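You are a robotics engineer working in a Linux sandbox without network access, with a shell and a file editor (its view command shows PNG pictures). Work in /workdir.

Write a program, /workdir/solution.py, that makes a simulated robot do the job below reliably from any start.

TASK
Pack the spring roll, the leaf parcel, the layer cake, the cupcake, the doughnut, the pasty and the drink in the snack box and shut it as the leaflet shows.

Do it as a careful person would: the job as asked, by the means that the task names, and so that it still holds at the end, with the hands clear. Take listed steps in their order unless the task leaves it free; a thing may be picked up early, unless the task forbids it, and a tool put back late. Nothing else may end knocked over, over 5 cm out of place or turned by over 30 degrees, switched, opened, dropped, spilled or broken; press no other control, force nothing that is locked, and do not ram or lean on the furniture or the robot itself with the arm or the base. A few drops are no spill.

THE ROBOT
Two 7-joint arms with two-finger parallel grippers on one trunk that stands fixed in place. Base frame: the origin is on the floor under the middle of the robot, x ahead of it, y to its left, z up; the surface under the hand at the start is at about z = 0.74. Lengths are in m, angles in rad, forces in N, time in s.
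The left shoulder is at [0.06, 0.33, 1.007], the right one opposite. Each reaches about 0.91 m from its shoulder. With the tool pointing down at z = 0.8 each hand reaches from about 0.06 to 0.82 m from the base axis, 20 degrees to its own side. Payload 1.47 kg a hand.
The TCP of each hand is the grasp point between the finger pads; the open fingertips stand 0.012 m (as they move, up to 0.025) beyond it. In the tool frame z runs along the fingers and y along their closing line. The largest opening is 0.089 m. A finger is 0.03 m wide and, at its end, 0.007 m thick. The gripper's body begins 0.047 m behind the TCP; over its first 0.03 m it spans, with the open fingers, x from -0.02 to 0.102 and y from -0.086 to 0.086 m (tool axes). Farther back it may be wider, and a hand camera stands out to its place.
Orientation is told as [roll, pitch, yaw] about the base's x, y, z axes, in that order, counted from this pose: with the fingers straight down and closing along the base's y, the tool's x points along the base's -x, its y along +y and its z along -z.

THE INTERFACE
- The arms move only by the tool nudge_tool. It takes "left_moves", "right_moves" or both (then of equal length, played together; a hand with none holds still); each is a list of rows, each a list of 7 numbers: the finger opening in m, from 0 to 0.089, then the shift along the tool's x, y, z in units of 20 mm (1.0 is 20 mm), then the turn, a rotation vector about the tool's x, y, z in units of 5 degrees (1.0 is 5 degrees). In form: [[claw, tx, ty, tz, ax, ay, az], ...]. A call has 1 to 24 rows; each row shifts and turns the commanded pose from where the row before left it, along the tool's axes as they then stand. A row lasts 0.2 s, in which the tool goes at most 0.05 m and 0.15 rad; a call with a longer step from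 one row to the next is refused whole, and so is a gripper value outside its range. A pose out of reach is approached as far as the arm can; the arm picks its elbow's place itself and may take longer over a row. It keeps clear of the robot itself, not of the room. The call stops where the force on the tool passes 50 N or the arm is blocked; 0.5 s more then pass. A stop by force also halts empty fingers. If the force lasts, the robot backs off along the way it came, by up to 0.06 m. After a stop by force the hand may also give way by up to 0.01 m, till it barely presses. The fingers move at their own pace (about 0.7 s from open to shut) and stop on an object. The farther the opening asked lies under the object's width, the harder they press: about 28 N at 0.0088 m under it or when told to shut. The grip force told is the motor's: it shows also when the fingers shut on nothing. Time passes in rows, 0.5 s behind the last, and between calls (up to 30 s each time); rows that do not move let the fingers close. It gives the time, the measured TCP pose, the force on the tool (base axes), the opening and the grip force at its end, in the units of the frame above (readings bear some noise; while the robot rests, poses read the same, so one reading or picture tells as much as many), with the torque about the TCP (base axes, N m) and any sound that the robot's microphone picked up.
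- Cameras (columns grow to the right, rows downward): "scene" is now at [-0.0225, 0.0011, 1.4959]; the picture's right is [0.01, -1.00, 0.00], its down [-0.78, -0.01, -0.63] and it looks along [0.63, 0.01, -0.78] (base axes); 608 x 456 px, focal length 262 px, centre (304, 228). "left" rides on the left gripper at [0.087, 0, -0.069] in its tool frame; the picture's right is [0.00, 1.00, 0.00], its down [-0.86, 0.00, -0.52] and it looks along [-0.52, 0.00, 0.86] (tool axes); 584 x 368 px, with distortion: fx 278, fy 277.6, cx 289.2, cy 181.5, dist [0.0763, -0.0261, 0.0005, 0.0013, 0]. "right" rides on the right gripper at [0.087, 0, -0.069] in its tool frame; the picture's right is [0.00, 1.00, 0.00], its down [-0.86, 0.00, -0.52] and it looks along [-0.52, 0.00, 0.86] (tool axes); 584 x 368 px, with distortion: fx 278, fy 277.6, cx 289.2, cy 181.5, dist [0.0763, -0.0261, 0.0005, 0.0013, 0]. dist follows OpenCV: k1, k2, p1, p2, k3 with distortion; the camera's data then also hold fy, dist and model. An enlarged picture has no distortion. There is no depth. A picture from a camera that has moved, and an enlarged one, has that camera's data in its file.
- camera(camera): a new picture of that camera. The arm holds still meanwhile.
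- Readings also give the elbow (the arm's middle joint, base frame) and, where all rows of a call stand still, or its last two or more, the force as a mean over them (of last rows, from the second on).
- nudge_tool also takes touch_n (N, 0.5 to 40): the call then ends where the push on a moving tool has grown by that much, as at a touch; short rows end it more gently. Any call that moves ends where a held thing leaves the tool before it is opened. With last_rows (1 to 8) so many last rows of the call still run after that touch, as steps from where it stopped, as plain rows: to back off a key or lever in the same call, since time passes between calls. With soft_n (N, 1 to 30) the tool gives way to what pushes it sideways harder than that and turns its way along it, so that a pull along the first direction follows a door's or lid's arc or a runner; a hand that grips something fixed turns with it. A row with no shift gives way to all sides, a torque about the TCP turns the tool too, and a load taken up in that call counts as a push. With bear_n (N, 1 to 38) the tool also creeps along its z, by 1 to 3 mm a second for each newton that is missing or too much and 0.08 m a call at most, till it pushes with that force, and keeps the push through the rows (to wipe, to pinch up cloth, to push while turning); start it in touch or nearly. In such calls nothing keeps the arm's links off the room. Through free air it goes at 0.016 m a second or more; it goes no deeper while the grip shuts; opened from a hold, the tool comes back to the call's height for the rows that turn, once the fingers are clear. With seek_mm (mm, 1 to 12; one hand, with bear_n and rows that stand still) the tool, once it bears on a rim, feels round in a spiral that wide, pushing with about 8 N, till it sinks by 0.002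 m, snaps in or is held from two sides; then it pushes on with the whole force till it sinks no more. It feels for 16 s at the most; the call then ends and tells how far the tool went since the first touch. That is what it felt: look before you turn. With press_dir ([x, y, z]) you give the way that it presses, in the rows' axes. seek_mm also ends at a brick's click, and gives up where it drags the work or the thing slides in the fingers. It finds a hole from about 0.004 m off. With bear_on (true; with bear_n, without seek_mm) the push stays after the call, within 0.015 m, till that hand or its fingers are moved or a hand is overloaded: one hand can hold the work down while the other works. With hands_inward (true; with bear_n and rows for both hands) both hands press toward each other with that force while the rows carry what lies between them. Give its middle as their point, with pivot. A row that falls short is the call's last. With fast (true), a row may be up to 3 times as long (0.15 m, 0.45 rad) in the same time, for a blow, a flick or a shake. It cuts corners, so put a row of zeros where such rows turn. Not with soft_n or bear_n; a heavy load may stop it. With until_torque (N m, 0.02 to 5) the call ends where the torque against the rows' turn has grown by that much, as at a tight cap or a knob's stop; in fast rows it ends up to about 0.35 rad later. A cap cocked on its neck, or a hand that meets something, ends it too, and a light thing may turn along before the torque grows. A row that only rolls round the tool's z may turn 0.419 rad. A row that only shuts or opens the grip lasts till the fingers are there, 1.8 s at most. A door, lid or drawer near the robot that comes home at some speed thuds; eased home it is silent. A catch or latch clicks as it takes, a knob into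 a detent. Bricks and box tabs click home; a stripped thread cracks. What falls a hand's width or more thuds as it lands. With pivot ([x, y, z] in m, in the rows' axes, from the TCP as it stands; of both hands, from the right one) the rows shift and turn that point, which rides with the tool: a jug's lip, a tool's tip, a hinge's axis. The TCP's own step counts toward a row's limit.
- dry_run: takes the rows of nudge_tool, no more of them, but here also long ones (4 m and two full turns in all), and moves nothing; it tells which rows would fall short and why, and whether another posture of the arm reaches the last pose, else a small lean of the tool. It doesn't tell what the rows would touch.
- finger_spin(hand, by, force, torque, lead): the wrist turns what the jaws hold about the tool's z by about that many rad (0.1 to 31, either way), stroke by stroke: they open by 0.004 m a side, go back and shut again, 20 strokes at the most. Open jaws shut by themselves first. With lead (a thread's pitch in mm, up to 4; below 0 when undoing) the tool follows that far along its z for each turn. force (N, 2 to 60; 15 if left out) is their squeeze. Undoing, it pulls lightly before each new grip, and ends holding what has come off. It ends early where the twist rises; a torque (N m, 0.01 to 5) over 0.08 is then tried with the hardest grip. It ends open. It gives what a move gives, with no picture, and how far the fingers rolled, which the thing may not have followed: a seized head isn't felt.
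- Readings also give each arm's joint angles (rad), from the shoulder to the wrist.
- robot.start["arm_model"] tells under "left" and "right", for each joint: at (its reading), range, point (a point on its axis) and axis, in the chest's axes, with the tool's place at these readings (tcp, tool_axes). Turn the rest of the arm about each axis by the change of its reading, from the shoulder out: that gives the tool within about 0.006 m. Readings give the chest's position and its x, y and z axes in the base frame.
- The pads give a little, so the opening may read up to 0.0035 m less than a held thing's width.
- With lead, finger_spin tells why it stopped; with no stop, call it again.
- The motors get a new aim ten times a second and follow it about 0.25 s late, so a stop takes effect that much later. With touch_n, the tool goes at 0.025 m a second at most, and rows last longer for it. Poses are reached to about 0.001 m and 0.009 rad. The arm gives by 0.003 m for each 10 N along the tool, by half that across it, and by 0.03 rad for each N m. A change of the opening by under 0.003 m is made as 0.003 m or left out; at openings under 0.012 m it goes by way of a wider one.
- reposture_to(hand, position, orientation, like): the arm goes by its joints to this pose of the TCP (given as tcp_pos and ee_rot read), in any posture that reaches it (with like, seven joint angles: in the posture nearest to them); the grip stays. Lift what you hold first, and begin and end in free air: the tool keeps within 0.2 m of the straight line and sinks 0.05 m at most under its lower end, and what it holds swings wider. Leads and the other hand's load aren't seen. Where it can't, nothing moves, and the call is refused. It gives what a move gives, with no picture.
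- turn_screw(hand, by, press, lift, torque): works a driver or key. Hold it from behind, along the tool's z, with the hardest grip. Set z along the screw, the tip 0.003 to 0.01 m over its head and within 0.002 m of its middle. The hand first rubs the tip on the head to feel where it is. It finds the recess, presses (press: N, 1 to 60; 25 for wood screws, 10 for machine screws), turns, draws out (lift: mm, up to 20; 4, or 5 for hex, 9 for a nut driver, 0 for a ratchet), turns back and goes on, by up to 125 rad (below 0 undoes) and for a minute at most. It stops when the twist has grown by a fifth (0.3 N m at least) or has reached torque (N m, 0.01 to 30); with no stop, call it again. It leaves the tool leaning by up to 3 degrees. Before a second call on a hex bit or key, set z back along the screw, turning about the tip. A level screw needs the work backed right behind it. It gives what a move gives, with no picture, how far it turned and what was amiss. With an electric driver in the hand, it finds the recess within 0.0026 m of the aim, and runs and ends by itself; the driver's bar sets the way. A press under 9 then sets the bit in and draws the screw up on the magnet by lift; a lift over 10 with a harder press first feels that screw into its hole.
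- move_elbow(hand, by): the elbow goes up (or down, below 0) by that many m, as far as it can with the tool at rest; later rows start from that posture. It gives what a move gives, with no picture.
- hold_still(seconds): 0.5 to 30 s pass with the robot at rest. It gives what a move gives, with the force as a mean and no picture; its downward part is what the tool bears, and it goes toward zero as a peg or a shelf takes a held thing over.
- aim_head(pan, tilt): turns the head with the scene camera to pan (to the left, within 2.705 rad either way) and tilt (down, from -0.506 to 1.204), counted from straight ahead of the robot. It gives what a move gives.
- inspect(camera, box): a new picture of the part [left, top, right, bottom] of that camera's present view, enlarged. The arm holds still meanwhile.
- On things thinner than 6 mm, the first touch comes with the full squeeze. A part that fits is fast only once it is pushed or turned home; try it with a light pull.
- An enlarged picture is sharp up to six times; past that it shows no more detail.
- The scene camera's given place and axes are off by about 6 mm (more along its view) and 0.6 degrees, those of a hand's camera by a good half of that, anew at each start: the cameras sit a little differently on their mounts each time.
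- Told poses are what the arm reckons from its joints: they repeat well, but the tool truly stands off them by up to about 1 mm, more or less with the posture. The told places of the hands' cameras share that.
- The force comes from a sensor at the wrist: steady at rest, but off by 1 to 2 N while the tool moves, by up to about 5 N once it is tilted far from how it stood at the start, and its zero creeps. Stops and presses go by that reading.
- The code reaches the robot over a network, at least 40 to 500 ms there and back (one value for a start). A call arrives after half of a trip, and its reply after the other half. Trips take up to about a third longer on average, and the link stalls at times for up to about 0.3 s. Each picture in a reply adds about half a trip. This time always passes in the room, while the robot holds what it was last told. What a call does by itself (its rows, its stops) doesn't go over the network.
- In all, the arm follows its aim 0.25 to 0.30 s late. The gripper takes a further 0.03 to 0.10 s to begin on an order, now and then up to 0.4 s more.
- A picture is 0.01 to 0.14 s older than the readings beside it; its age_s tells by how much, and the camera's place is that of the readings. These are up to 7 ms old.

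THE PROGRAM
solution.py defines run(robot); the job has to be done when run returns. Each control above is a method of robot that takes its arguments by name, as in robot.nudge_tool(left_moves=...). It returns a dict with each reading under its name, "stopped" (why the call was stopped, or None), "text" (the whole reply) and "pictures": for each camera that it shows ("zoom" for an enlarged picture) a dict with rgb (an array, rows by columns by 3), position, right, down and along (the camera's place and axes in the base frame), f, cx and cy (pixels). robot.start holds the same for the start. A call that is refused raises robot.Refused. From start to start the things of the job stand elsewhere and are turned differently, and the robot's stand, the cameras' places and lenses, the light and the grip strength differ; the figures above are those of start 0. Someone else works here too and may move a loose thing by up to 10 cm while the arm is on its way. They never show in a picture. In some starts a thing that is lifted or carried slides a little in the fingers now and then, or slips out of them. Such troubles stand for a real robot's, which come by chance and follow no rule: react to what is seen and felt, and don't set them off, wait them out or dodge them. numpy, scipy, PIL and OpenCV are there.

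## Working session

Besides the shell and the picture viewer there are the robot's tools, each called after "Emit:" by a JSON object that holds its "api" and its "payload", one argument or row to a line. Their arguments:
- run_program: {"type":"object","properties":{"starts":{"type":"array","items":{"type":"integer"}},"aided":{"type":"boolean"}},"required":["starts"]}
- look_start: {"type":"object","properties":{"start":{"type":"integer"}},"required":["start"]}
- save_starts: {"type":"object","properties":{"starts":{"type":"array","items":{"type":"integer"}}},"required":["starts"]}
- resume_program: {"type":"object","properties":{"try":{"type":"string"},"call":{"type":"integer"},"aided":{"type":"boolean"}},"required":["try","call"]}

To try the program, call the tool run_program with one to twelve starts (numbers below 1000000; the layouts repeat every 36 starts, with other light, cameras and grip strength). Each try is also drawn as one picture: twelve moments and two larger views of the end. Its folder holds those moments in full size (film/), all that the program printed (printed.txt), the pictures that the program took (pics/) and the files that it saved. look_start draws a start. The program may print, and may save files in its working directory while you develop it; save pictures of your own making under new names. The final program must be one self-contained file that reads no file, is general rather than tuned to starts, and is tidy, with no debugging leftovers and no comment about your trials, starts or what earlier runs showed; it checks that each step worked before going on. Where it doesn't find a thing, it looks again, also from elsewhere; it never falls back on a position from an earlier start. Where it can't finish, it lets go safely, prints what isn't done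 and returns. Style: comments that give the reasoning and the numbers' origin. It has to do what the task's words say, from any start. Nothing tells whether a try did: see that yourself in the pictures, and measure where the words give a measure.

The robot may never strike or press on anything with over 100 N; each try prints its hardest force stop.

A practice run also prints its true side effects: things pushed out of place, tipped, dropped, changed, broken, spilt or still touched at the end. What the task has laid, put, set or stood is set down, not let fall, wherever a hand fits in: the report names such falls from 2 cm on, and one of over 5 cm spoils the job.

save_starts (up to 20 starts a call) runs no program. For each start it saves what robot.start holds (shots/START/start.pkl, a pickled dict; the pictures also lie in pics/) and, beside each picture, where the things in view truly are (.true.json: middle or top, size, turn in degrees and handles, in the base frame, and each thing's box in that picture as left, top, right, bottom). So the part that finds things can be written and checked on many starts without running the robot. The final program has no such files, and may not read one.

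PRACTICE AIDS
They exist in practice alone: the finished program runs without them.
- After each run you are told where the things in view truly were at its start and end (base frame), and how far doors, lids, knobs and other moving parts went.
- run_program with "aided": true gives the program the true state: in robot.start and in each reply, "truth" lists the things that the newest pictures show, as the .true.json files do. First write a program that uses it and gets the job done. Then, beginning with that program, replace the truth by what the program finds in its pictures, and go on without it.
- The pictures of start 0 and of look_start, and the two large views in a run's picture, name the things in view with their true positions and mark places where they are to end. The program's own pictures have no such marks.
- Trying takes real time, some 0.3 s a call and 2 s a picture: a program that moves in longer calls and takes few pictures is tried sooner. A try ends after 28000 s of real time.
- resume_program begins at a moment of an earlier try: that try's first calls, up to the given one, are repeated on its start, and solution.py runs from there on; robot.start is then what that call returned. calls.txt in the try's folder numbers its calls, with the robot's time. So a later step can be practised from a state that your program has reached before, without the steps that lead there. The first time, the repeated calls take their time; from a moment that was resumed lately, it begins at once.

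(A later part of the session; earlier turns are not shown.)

Emit:
{"api": "run_program", "payload": {
  "starts": [102,103,104,105,106,107]
}}

```text
start 102: the program ran to its end; ended at 560 s after 325 calls; force stops 0; side effects: none; picture: runs/078_start102/film.png
truly, at the start (base frame, m): spring roll middle [0.54, -0.192, 0.753], turned -15.0 degrees; snack box inside top [0.609, 0.01, 0.742], turned -90.0 degrees; leaf parcel middle [0.615, -0.284, 0.752], turned -18.0 degrees; cupcake middle [0.645, 0.371, 0.759], turned 68.0 degrees; doughnut middle [0.472, 0.182, 0.751], turned -113.0 degrees; pasty middle [0.704, 0.178, 0.75], turned -150.0 degrees; drink middle [0.644, 0.265, 0.76], turned -161.0 degrees; snack box middle [0.605, 0.01, 0.741], turned -90.0 degrees; snack box left lid wing middle [0.678, 0.135, 0.886], turned to 0.0 degrees (shut 90.0, open 0.0); snack box left wall top middle [0.605, 0.114, 0.811], turned to 90.0 degrees (shut 90.0, open 0.0); snack box right lid wing middle [0.679, -0.114, 0.886], turned to 0.0 degrees (shut 90.0, open 0.0); snack box right wall top middle [0.605, -0.094, 0.811], turned to 90.0 degrees (shut 90.0, open 0.0); snack box left front ear middle [0.565, 0.114, 0.774], turned to 89.6 degrees (shut 90.0, open 0.0); snack box right front ear middle [0.565, -0.093, 0.774], turned to 89.6 degrees (shut 90.0, open 0.0); snack box left outer wall middle [0.605, 0.116, 0.776], turned to 89.6 degrees (shut 90.0, open 0.0); snack box left inner wall middle [0.605, 0.111, 0.776], turned to 90.0 degrees (shut 90.0, open 0.0)
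truly, at the end (base frame, m): spring roll middle [0.592, 0.088, 0.755], turned -1.0 degrees; snack box inside top [0.612, 0.011, 0.742], turned -91.0 degrees; doughnut middle [0.649, 0.036, 0.753], turned -112.0 degrees; pasty middle [0.581, 0.031, 0.752], turned 179.0 degrees; snack box middle [0.608, 0.011, 0.741], turned -91.0 degrees; short teal divider middle [0.535, 0.505, 0.768], turned -90.0 degrees; long white divider middle [0.575, 0.505, 0.768], turned -90.0 degrees; snack box left wall top middle [0.609, 0.114, 0.811], turned to 90.0 degrees (shut 90.0, open 0.0); divider rack middle [0.575, 0.505, 0.75], turned -90.0 degrees; snack box right wall top middle [0.606, -0.093, 0.811], turned to 90.0 degrees (shut 90.0, open 0.0); snack box left lid wing middle [0.606, 0.109, 0.783], turned to 88.5 degrees (shut 90.0, open 0.0); long white divider middle [0.615, 0.505, 0.768], turned -90.0 degrees; snack box left outer wall middle [0.609, 0.117, 0.776], turned to 89.6 degrees (shut 90.0, open 0.0); snack box left inner wall middle [0.609, 0.112, 0.776], turned to 90.1 degrees (shut 90.0, open 0.0); snack box right inner wall middle [0.606, -0.09, 0.776], turned to 89.9 degrees (shut 90.0, open 0.0); snack box front wall middle [0.534, 0.012, 0.776], turned to 89.2 degrees (shut 90.0, open 0.0)
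truly, parts that move: snack box left lid wing turns from 90 (shut) to 0 (open) degrees: 0 at the start, 0 to 93.8 on the way, 88.5 at the end; snack box left wall top turns from 90 (shut) to 0 (open) degrees: 90 at the start, 89.9 to 90.1 on the way, 90 at the end; snack box right lid wing turns from 90 (shut) to 0 (open) degrees: 0 at the start, -0.5 to 94.6 on the way, 88.7 at the end; snack box right wall top turns from 90 (shut) to 0 (open) degrees: 90 at the start, 89.9 to 90.3 on the way, 90 at the end; snack box left front ear turns from 90 (shut) to 0 (open) degrees: 89.6 at the start, 89.6 to 89.7 on the way, 89.6 at the end; snack box right front ear turns from 90 (shut) to 0 (open) degrees: 89.6 at the start, 89.6 to 89.6 on the way, 89.6 at the end; snack box left outer wall turns from 90 (shut) to 0 (open) degrees: 89.6 at the start, 89.6 to 89.9 on the way, 89.6 at the end; snack box left inner wall turns from 90 (shut) to 0 (open) degrees: 90 at the start, 89.9 to 90.3 on the way, 90.1 at the end
All seven are in the box, and it is shut.

start 103: the program ran to its end; ended at 592 s after 336 calls; force stops 0; side effects: none; picture: runs/078_start103/film.png
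truly, at the start (base frame, m): spring roll middle [0.399, 0.01, 0.753], turned -59.0 degrees; snack box inside top [0.559, -0.04, 0.742], turned -90.0 degrees; leaf parcel middle [0.7, -0.182, 0.752], turned -138.0 degrees; layer cake middle [0.617, -0.205, 0.752], turned 32.0 degrees; cupcake middle [0.542, 0.126, 0.759], turned 121.0 degrees; pasty middle [0.402, 0.249, 0.75], turned -2.0 degrees; drink middle [0.547, 0.209, 0.76], turned -96.0 degrees; snack box middle [0.555, -0.04, 0.741], turned -90.0 degrees; snack box right lid wing middle [0.629, -0.164, 0.886], turned to 0.0 degrees (shut 90.0, open 0.0); snack box tuck flap middle [0.629, -0.04, 0.988], turned to 0.0 degrees (shut 90.0, open 0.0); snack box right wall top middle [0.555, -0.144, 0.811], turned to 90.0 degrees (shut 90.0, open 0.0); snack box lid middle [0.629, -0.04, 0.883], turned to 0.0 degrees (shut 90.0, open 0.0); snack box right outer wall middle [0.555, -0.146, 0.776], turned to 89.6 degrees (shut 90.0, open 0.0); snack box right inner wall middle [0.555, -0.141, 0.776], turned to 90.0 degrees (shut 90.0, open 0.0); snack box left lid wing middle [0.628, 0.085, 0.886], turned to 0.0 degrees (shut 90.0, open 0.0); snack box left wall top middle [0.555, 0.064, 0.811], turned to 90.0 degrees (shut 90.0, open 0.0)
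truly, at the end (base frame, m): spring roll middle [0.542, 0.032, 0.755], turned -180.0 degrees; doughnut middle [0.601, -0.015, 0.753], turned -177.0 degrees; pasty middle [0.532, -0.023, 0.752], turned 0.0 degrees; snack box middle [0.558, -0.041, 0.741], turned -90.0 degrees; short teal divider middle [0.485, 0.455, 0.768], turned -90.0 degrees; long white divider middle [0.525, 0.455, 0.768], turned -90.0 degrees; divider rack middle [0.525, 0.455, 0.75], turned -90.0 degrees; snack box right front ear middle [0.517, -0.145, 0.775], turned to 89.6 degrees (shut 90.0, open 0.0); snack box right wall top middle [0.558, -0.145, 0.811], turned to 89.9 degrees (shut 90.0, open 0.0); long white divider middle [0.565, 0.455, 0.768], turned -90.0 degrees; snack box right lid wing middle [0.555, -0.139, 0.783], turned to 88.7 degrees (shut 90.0, open 0.0); snack box right outer wall middle [0.558, -0.147, 0.776], turned to 89.6 degrees (shut 90.0, open 0.0); snack box right inner wall middle [0.558, -0.142, 0.776], turned to 90.0 degrees (shut 90.0, open 0.0); snack box tuck flap middle [0.486, -0.041, 0.778], turned to 90.4 degrees (shut 90.0, open 0.0); snack box front wall middle [0.484, -0.041, 0.776], turned to 89.2 degrees (shut 90.0, open 0.0); snack box lid middle [0.557, -0.041, 0.81], turned to 89.3 degrees (shut 90.0, open 0.0)
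truly, parts that move: snack box right lid wing turns from 90 (shut) to 0 (open) degrees: 0 at the start, -0.1 to 94.3 on the way, 88.7 at the end; snack box tuck flap turns from 90 (shut) to 0 (open) degrees: 0 at the start, 0 to 125.8 on the way, 90.4 at the end; snack box right wall top turns from 90 (shut) to 0 (open) degrees: 90 at the start, 89.8 to 90.1 on the way, 89.9 at the end; snack box lid turns from 90 (shut) to 0 (open) degrees: 0 at the start, -0.4 to 89.3 on the way, 89.3 at the end; snack box right outer wall turns from 90 (shut) to 0 (open) degrees: 89.6 at the start, 89.6 to 89.8 on the way, 89.6 at the end; snack box right inner wall turns from 90 (shut) to 0 (open) degrees: 90 at the start, 89.9 to 90.3 on the way, 90 at the end; snack box left lid wing turns from 90 (shut) to 0 (open) degrees: 0 at the start, -0.4 to 94.2 on the way, 88.6 at the end; snack box left wall top turns from 90 (shut) to 0 (open) degrees: 90 at the start, 89.9 to 90.4 on the way, 90.2 at the end
All seven are in the box, and it is shut.

start 104: the program ran to its end; ended at 611 s after 328 calls; force stops 0; side effects: none; picture: runs/078_start104/film.png
truly, at the start (base frame, m): spring roll middle [0.45, -0.255, 0.753], turned -128.0 degrees; snack box inside top [0.609, -0.09, 0.742], turned -90.0 degrees; leaf parcel middle [0.651, -0.335, 0.752], turned 146.0 degrees; layer cake middle [0.774, -0.216, 0.752], turned -164.0 degrees; cupcake middle [0.698, 0.144, 0.759], turned -176.0 degrees; doughnut middle [0.735, 0.041, 0.751], turned 64.0 degrees; pasty middle [0.39, 0.037, 0.75], turned 52.0 degrees; drink middle [0.62, 0.189, 0.76], turned 115.0 degrees; snack box middle [0.605, -0.09, 0.741], turned -90.0 degrees; snack box left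 lid wing middle [0.678, 0.035, 0.886], turned to 0.0 degrees (shut 90.0, open 0.0); snack box left wall top middle [0.605, 0.014, 0.811], turned to 90.0 degrees (shut 90.0, open 0.0); snack box left front ear middle [0.565, 0.014, 0.774], turned to 89.6 degrees (shut 90.0, open 0.0); snack box tuck flap middle [0.679, -0.09, 0.988], turned to 0.0 degrees (shut 90.0, open 0.0); snack box right wall top middle [0.605, -0.194, 0.811], turned to 90.0 degrees (shut 90.0, open 0.0); snack box left outer wall middle [0.605, 0.016, 0.776], turned to 89.6 degrees (shut 90.0, open 0.0); snack box left inner wall middle [0.605, 0.011, 0.776], turned to 90.0 degrees (shut 90.0, open 0.0)
truly, at the end (base frame, m): spring roll middle [0.59, -0.015, 0.755], turned 0.0 degrees; snack box inside top [0.611, -0.089, 0.742], turned -89.0 degrees; doughnut middle [0.649, -0.062, 0.753], turned 140.0 degrees; pasty middle [0.581, -0.071, 0.752], turned 0.0 degrees; snack box middle [0.607, -0.089, 0.741], turned -89.0 degrees; short teal divider middle [0.535, 0.405, 0.768], turned -90.0 degrees; long white divider middle [0.575, 0.405, 0.768], turned -90.0 degrees; snack box right front ear middle [0.567, -0.193, 0.775], turned to 89.6 degrees (shut 90.0, open 0.0); snack box right wall top middle [0.608, -0.193, 0.811], turned to 91.5 degrees (shut 90.0, open 0.0); divider rack middle [0.575, 0.405, 0.75], turned -90.0 degrees; snack box right lid wing middle [0.605, -0.187, 0.783], turned to 88.6 degrees (shut 90.0, open 0.0); long white divider middle [0.615, 0.405, 0.768], turned -90.0 degrees; snack box right outer wall middle [0.608, -0.195, 0.776], turned to 89.6 degrees (shut 90.0, open 0.0); snack box front wall middle [0.533, -0.09, 0.776], turned to 89.2 degrees (shut 90.0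, open 0.0); snack box tuck flap middle [0.535, -0.09, 0.777], turned to 90.0 degrees (shut 90.0, open 0.0); snack box lid middle [0.607, -0.089, 0.81], turned to 89.7 degrees (shut 90.0, open 0.0)
truly, parts that move: snack box left lid wing turns from 90 (shut) to 0 (open) degrees: 0 at the start, -0.1 to 94.3 on the way, 89 at the end; snack box left wall top turns from 90 (shut) to 0 (open) degrees: 90 at the start, 89.7 to 90 on the way, 89.8 at the end; snack box left front ear turns from 90 (shut) to 0 (open) degrees: 89.6 at the start, 89.6 to 89.6 on the way, 89.6 at the end; snack box tuck flap turns from 90 (shut) to 0 (open) degrees: 0 at the start, 0 to 126.5 on the way, 90 at the end; snack box right wall top turns from 90 (shut) to 0 (open) degrees: 90 at the start, 90 to 91.8 on the way, 91.5 at the end; snack box left outer wall turns from 90 (shut) to 0 (open) degrees: 89.6 at the start, 89.6 to 89.6 on the way, 89.6 at the end; snack box left inner wall turns from 90 (shut) to 0 (open) degrees: 90 at the start, 89.7 to 90 on the way, 89.7 at the end; snack box right lid wing turns from 90 (shut) to 0 (open) degrees: 0 at the start, 0 to 94.4 on the way, 88.6 at the end
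All seven are in the box, and it is shut.

start 105: the program ran to its end; ended at 711 s after 409 calls; force stops 0; side effects: none; picture: runs/078_start105/film.png
truly, at the start (base frame, m): spring roll middle [0.55, -0.409, 0.753], turned 68.0 degrees; snack box inside top [0.559, -0.14, 0.742], turned -90.0 degrees; leaf parcel middle [0.663, -0.322, 0.752], turned -122.0 degrees; cupcake middle [0.576, 0.116, 0.759], turned -72.0 degrees; pasty middle [0.39, -0.022, 0.75], turned 176.0 degrees; drink middle [0.816, 0.024, 0.76], turned -5.0 degrees; snack box middle [0.555, -0.14, 0.741], turned -90.0 degrees; snack box left lid wing middle [0.629, -0.015, 0.886], turned to 0.0 degrees (shut 90.0, open 0.0); snack box tuck flap middle [0.629, -0.14, 0.988], turned to 0.0 degrees (shut 90.0, open 0.0); snack box left wall top middle [0.555, -0.036, 0.811], turned to 90.0 degrees (shut 90.0, open 0.0); snack box left outer wall middle [0.555, -0.034, 0.776], turned to 89.6 degrees (shut 90.0, open 0.0); snack box left inner wall middle [0.555, -0.039, 0.776], turned to 90.0 degrees (shut 90.0, open 0.0); snack box right lid wing middle [0.629, -0.264, 0.886], turned to 0.0 degrees (shut 90.0, open 0.0); snack box lid middle [0.629, -0.14, 0.883], turned to 0.0 degrees (shut 90.0, open 0.0); snack box right wall top middle [0.555, -0.244, 0.811], turned to 90.0 degrees (shut 90.0, open 0.0); snack box front wall middle [0.482, -0.14, 0.776], turned to 90.0 degrees (shut 90.0, open 0.0)
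truly, at the end (base frame, m): spring roll middle [0.542, -0.069, 0.755], turned 180.0 degrees; snack box inside top [0.562, -0.141, 0.742], turned -90.0 degrees; doughnut middle [0.598, -0.114, 0.753], turned 75.0 degrees; pasty middle [0.532, -0.126, 0.752], turned 180.0 degrees; snack box middle [0.558, -0.141, 0.741], turned -90.0 degrees; short teal divider middle [0.485, 0.355, 0.768], turned -90.0 degrees; long white divider middle [0.525, 0.355, 0.768], turned -90.0 degrees; snack box right front ear middle [0.517, -0.245, 0.775], turned to 89.6 degrees (shut 90.0, open 0.0); snack box right wall top middle [0.557, -0.245, 0.811], turned to 91.3 degrees (shut 90.0, open 0.0); divider rack middle [0.525, 0.355, 0.75], turned -90.0 degrees; long white divider middle [0.565, 0.355, 0.768], turned -90.0 degrees; snack box right lid wing middle [0.555, -0.239, 0.782], turned to 88.5 degrees (shut 90.0, open 0.0); snack box right outer wall middle [0.557, -0.247, 0.776], turned to 89.6 degrees (shut 90.0, open 0.0); snack box front wall middle [0.484, -0.141, 0.776], turned to 89.2 degrees (shut 90.0, open 0.0); snack box tuck flap middle [0.486, -0.141, 0.776], turned to 89.5 degrees (shut 90.0, open 0.0); snack box lid middle [0.557, -0.141, 0.809], turned to 90.2 degrees (shut 90.0, open 0.0)
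truly, parts that move: snack box left lid wing turns from 90 (shut) to 0 (open) degrees: 0 at the start, -0.2 to 94.3 on the way, 89 at the end; snack box tuck flap turns from 90 (shut) to 0 (open) degrees: 0 at the start, 0 to 126.7 on the way, 89.5 at the end; snack box left wall top turns from 90 (shut) to 0 (open) degrees: 90 at the start, 89.7 to 90 on the way, 89.8 at the end; snack box left outer wall turns from 90 (shut) to 0 (open) degrees: 89.6 at the start, 89.6 to 89.6 on the way, 89.6 at the end; snack box left inner wall turns from 90 (shut) to 0 (open) degrees: 90 at the start, 89.7 to 90 on the way, 89.8 at the end; snack box right lid wing turns from 90 (shut) to 0 (open) degrees: 0 at the start, 0 to 94.5 on the way, 88.5 at the end; snack box lid turns from 90 (shut) to 0 (open) degrees: 0 at the start, 0 to 90.2 on the way, 90.2 at the end; snack box right wall top turns from 90 (shut) to 0 (open) degrees: 90 at the start, 90 to 91.5 on the way, 91.3 at the end
All seven are in the box, and it is shut.

start 106: the program ran to its end; ended at 652 s after 386 calls; force stops 0; side effects: none; picture: runs/078_start106/film.png
truly, at the start (base frame, m): spring roll middle [0.452, -0.342, 0.753], turned -26.0 degrees; snack box inside top [0.609, -0.14, 0.742], turned -90.0 degrees; leaf parcel middle [0.68, -0.323, 0.752], turned -143.0 degrees; cupcake middle [0.472, -0.189, 0.759], turned 119.0 degrees; doughnut middle [0.47, 0.109, 0.751], turned -54.0 degrees; pasty middle [0.574, 0.099, 0.75], turned 45.0 degrees; drink middle [0.791, 0.053, 0.76], turned 10.0 degrees; snack box middle [0.605, -0.14, 0.741], turned -90.0 degrees; snack box left lid wing middle [0.679, -0.015, 0.886], turned to 0.0 degrees (shut 90.0, open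 0.0); snack box left wall top middle [0.605, -0.036, 0.811], turned to 90.0 degrees (shut 90.0, open 0.0); snack box left front ear middle [0.565, -0.036, 0.774], turned to 89.6 degrees (shut 90.0, open 0.0); snack box front wall middle [0.532, -0.14, 0.776], turned to 90.0 degrees (shut 90.0, open 0.0); snack box right front ear middle [0.565, -0.243, 0.774], turned to 89.6 degrees (shut 90.0, open 0.0); snack box left outer wall middle [0.605, -0.034, 0.776], turned to 89.6 degrees (shut 90.0, open 0.0); snack box tuck flap middle [0.679, -0.14, 0.988], turned to 0.0 degrees (shut 90.0, open 0.0); snack box right wall top middle [0.605, -0.244, 0.811], turned to 90.0 degrees (shut 90.0, open 0.0)
truly, at the end (base frame, m): spring roll middle [0.593, -0.065, 0.755], turned 2.0 degrees; doughnut middle [0.652, -0.113, 0.753], turned -82.0 degrees; pasty middle [0.584, -0.12, 0.752], turned 180.0 degrees; snack box middle [0.61, -0.138, 0.741], turned -90.0 degrees; short teal divider middle [0.535, 0.355, 0.768], turned -90.0 degrees; snack box right front ear middle [0.569, -0.242, 0.775], turned to 89.6 degrees (shut 90.0, open 0.0); long white divider middle [0.575, 0.355, 0.768], turned -90.0 degrees; snack box right wall top middle [0.61, -0.242, 0.811], turned to 90.2 degrees (shut 90.0, open 0.0); snack box front wall middle [0.536, -0.138, 0.776], turned to 89.2 degrees (shut 90.0, open 0.0); snack box tuck flap middle [0.538, -0.138, 0.776], turned to 89.8 degrees (shut 90.0, open 0.0); divider rack middle [0.575, 0.355, 0.75], turned -90.0 degrees; snack box right lid wing middle [0.608, -0.237, 0.783], turned to 88.5 degrees (shut 90.0, open 0.0); snack box right outer wall middle [0.61, -0.244, 0.776], turned to 89.6 degrees (shut 90.0, open 0.0); long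 white divider middle [0.615, 0.355, 0.768], turned -90.0 degrees; snack box lid middle [0.61, -0.138, 0.81], turned to 89.9 degrees (shut 90.0, open 0.0)
truly, parts that move: snack box left lid wing turns from 90 (shut) to 0 (open) degrees: 0 at the start, 0 to 94.7 on the way, 89 at the end; snack box left wall top turns from 90 (shut) to 0 (open) degrees: 90 at the start, 89.7 to 90 on the way, 89.8 at the end; snack box left front ear turns from 90 (shut) to 0 (open) degrees: 89.6 at the start, 89.6 to 89.6 on the way, 89.6 at the end; snack box front wall turns from 90 (shut) to 0 (open) degrees: 90 at the start, 89.2 to 90 on the way, 89.2 at the end; snack box right front ear turns from 90 (shut) to 0 (open) degrees: 89.6 at the start, 89.6 to 89.7 on the way, 89.6 at the end; snack box left outer wall turns from 90 (shut) to 0 (open) degrees: 89.6 at the start, 89.6 to 89.6 on the way, 89.6 at the end; snack box tuck flap turns from 90 (shut) to 0 (open) degrees: 0 at the start, 0 to 125.2 on the way, 89.8 at the end; snack box right wall top turns from 90 (shut) to 0 (open) degrees: 90 at the start, 90 to 90.4 on the way, 90.2 at the end
All seven are in the box, and it is shut.

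start 107: the program ran to its end; ended at 689 s after 385 calls; force stops 0; side effects: none; picture: runs/078_start107/film.png
truly, at the start (base frame, m): spring roll middle [0.616, -0.173, 0.753], turned -63.0 degrees; snack box inside top [0.559, 0.01, 0.742], turned -90.0 degrees; leaf parcel middle [0.456, -0.298, 0.752], turned -136.0 degrees; layer cake middle [0.69, -0.176, 0.752], turned 76.0 degrees; doughnut middle [0.418, 0.062, 0.751], turned -8.0 degrees; pasty middle [0.773, 0.259, 0.75], turned -27.0 degrees; drink middle [0.483, 0.262, 0.76], turned 26.0 degrees; snack box middle [0.555, 0.01, 0.741], turned -90.0 degrees; snack box left lid wing middle [0.628, 0.135, 0.886], turned to 0.0 degrees (shut 90.0, open 0.0); snack box right lid wing middle [0.629, -0.114, 0.886], turned to 0.0 degrees (shut 90.0, open 0.0); snack box left wall top middle [0.555, 0.114, 0.811], turned to 90.0 degrees (shut 90.0, open 0.0); snack box right wall top middle [0.555, -0.094, 0.811], turned to 90.0 degrees (shut 90.0, open 0.0); snack box left front ear middle [0.515, 0.114, 0.774], turned to 89.6 degrees (shut 90.0, open 0.0); snack box right front ear middle [0.515, -0.093, 0.774], turned to 89.6 degrees (shut 90.0, open 0.0); snack box right outer wall middle [0.555, -0.096, 0.776], turned to 89.6 degrees (shut 90.0, open 0.0); snack box left outer wall middle [0.555, 0.116, 0.776], turned to 89.6 degrees (shut 90.0, open 0.0)
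truly, at the end (base frame, m): spring roll middle [0.542, 0.083, 0.755], turned -1.0 degrees; doughnut middle [0.599, 0.037, 0.753], turned 11.0 degrees; pasty middle [0.53, 0.029, 0.752], turned 0.0 degrees; snack box middle [0.558, 0.009, 0.741], turned -90.0 degrees; short teal divider middle [0.485, 0.505, 0.768], turned -90.0 degrees; long white divider middle [0.525, 0.505, 0.768], turned -90.0 degrees; snack box left wall top middle [0.559, 0.113, 0.811], turned to 89.8 degrees (shut 90.0, open 0.0); snack box right wall top middle [0.558, -0.094, 0.811], turned to 90.2 degrees (shut 90.0, open 0.0); divider rack middle [0.525, 0.505, 0.75], turned -90.0 degrees; snack box left lid wing middle [0.556, 0.107, 0.783], turned to 89.0 degrees (shut 90.0, open 0.0); long white divider middle [0.565, 0.505, 0.768], turned -90.0 degrees; snack box left outer wall middle [0.559, 0.115, 0.776], turned to 89.6 degrees (shut 90.0, open 0.0); snack box left inner wall middle [0.559, 0.11, 0.776], turned to 89.7 degrees (shut 90.0, open 0.0); snack box right inner wall middle [0.558, -0.092, 0.776], turned to 89.9 degrees (shut 90.0, open 0.0); snack box tuck flap middle [0.486, 0.01, 0.778], turned to 90.4 degrees (shut 90.0, open 0.0); snack box front wall middle [0.484, 0.01, 0.776], turned to 89.2 degrees (shut 90.0, open 0.0)
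truly, parts that move: snack box left lid wing turns from 90 (shut) to 0 (open) degrees: 0 at the start, 0 to 94.4 on the way, 89 at the end; snack box right lid wing turns from 90 (shut) to 0 (open) degrees: 0 at the start, 0 to 94.8 on the way, 88.5 at the end; snack box left wall top turns from 90 (shut) to 0 (open) degrees: 90 at the start, 89.7 to 90 on the way, 89.8 at the end; snack box right wall top turns from 90 (shut) to 0 (open) degrees: 90 at the start, 89.9 to 90.3 on the way, 90.2 at the end; snack box left front ear turns from 90 (shut) to 0 (open) degrees: 89.6 at the start, 89.6 to 89.6 on the way, 89.6 at the end; snack box right front ear turns from 90 (shut) to 0 (open) degrees: 89.6 at the start, 89.6 to 89.7 on the way, 89.6 at the end; snack box right outer wall turns from 90 (shut) to 0 (open) degrees: 89.6 at the start, 89.6 to 89.9 on the way, 89.7 at the end; snack box left outer wall turns from 90 (shut) to 0 (open) degrees: 89.6 at the start, 89.6 to 89.6 on the way, 89.6 at the end
All seven are in the box, and it is shut.
```

```bash
cd /workdir; cat > dev/t41.py <<'E'
import sys,glob,os,json,cv2,numpy as np
rows=[]
for d in sorted(glob.glob('/workdir/runs/%s_*'%sys.argv[1])):
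    fs=sorted(glob.glob(d+'/pics/*.png'))
    # the last hand picture before the two looks at the wings, and the last of all
    def score(f):
        im=cv2.imread(f); h=cv2.cvtColor(im,cv2.COLOR_BGR2HSV)
        c=lambda lo,hi,s:((h[...,0]>=lo)&(h[...,0]<=hi)&(h[...,1]>s)&(h[...,2]>40)).sum()
        return min(c(40,75,110),c(95,112,110),c(172,180,130),c(150,171,70))
    best=max([f for f in fs[-12:-1] if 'scene' not in f],key=score)
    ims=[]
    for f in (best,fs[-1]):
        im=cv2.resize(cv2.imread(f),(438,276)); cv2.putText(im,os.path.basename(d)[4:]+' '+os.path.basename(f)[:-4],(5,18),0,.55,(0,0,255),2); ims.append(im)
    rows.append(np.hstack(ims))
if len(rows)%2: rows.append(0*rows[0])
cv2.imwrite('/workdir/pics/a.png',np.vstack([np.hstack(rows[i:i+2]) for i in range(0,len(rows),2)]))
E
python3 dev/t41.py 078
```

```text
(no output)
```

View /workdir/pics/a.png

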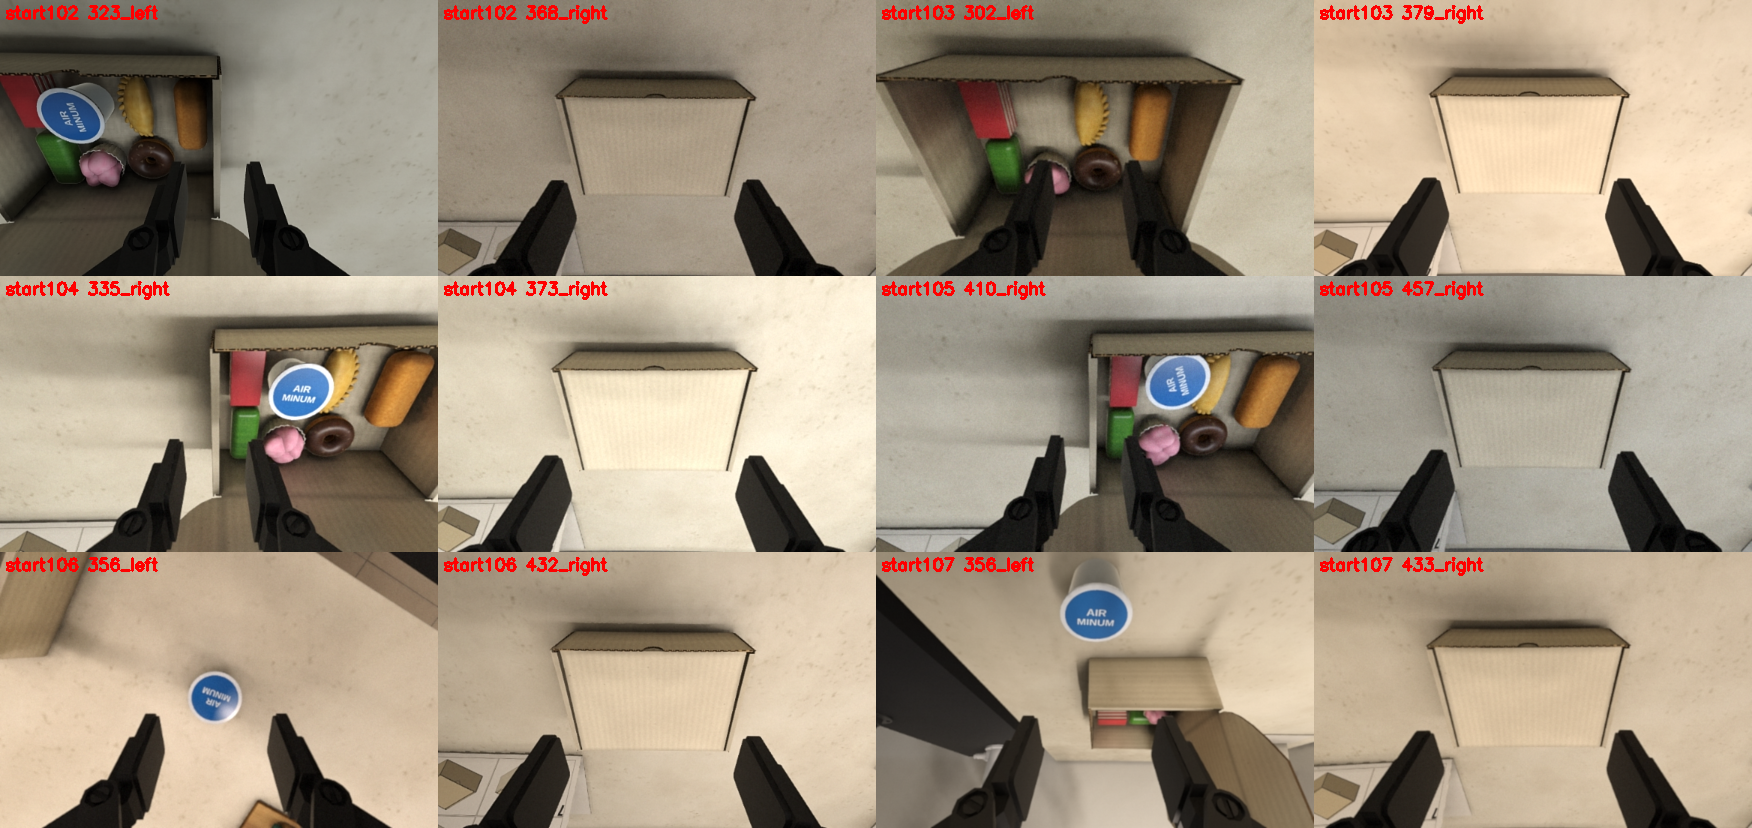

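```bash
cd /workdir; sed -i "s/best=max(.*/best=fs[-4]/" dev/t41.py; python3 dev/t41.py 078
```

```text
(no output)
```

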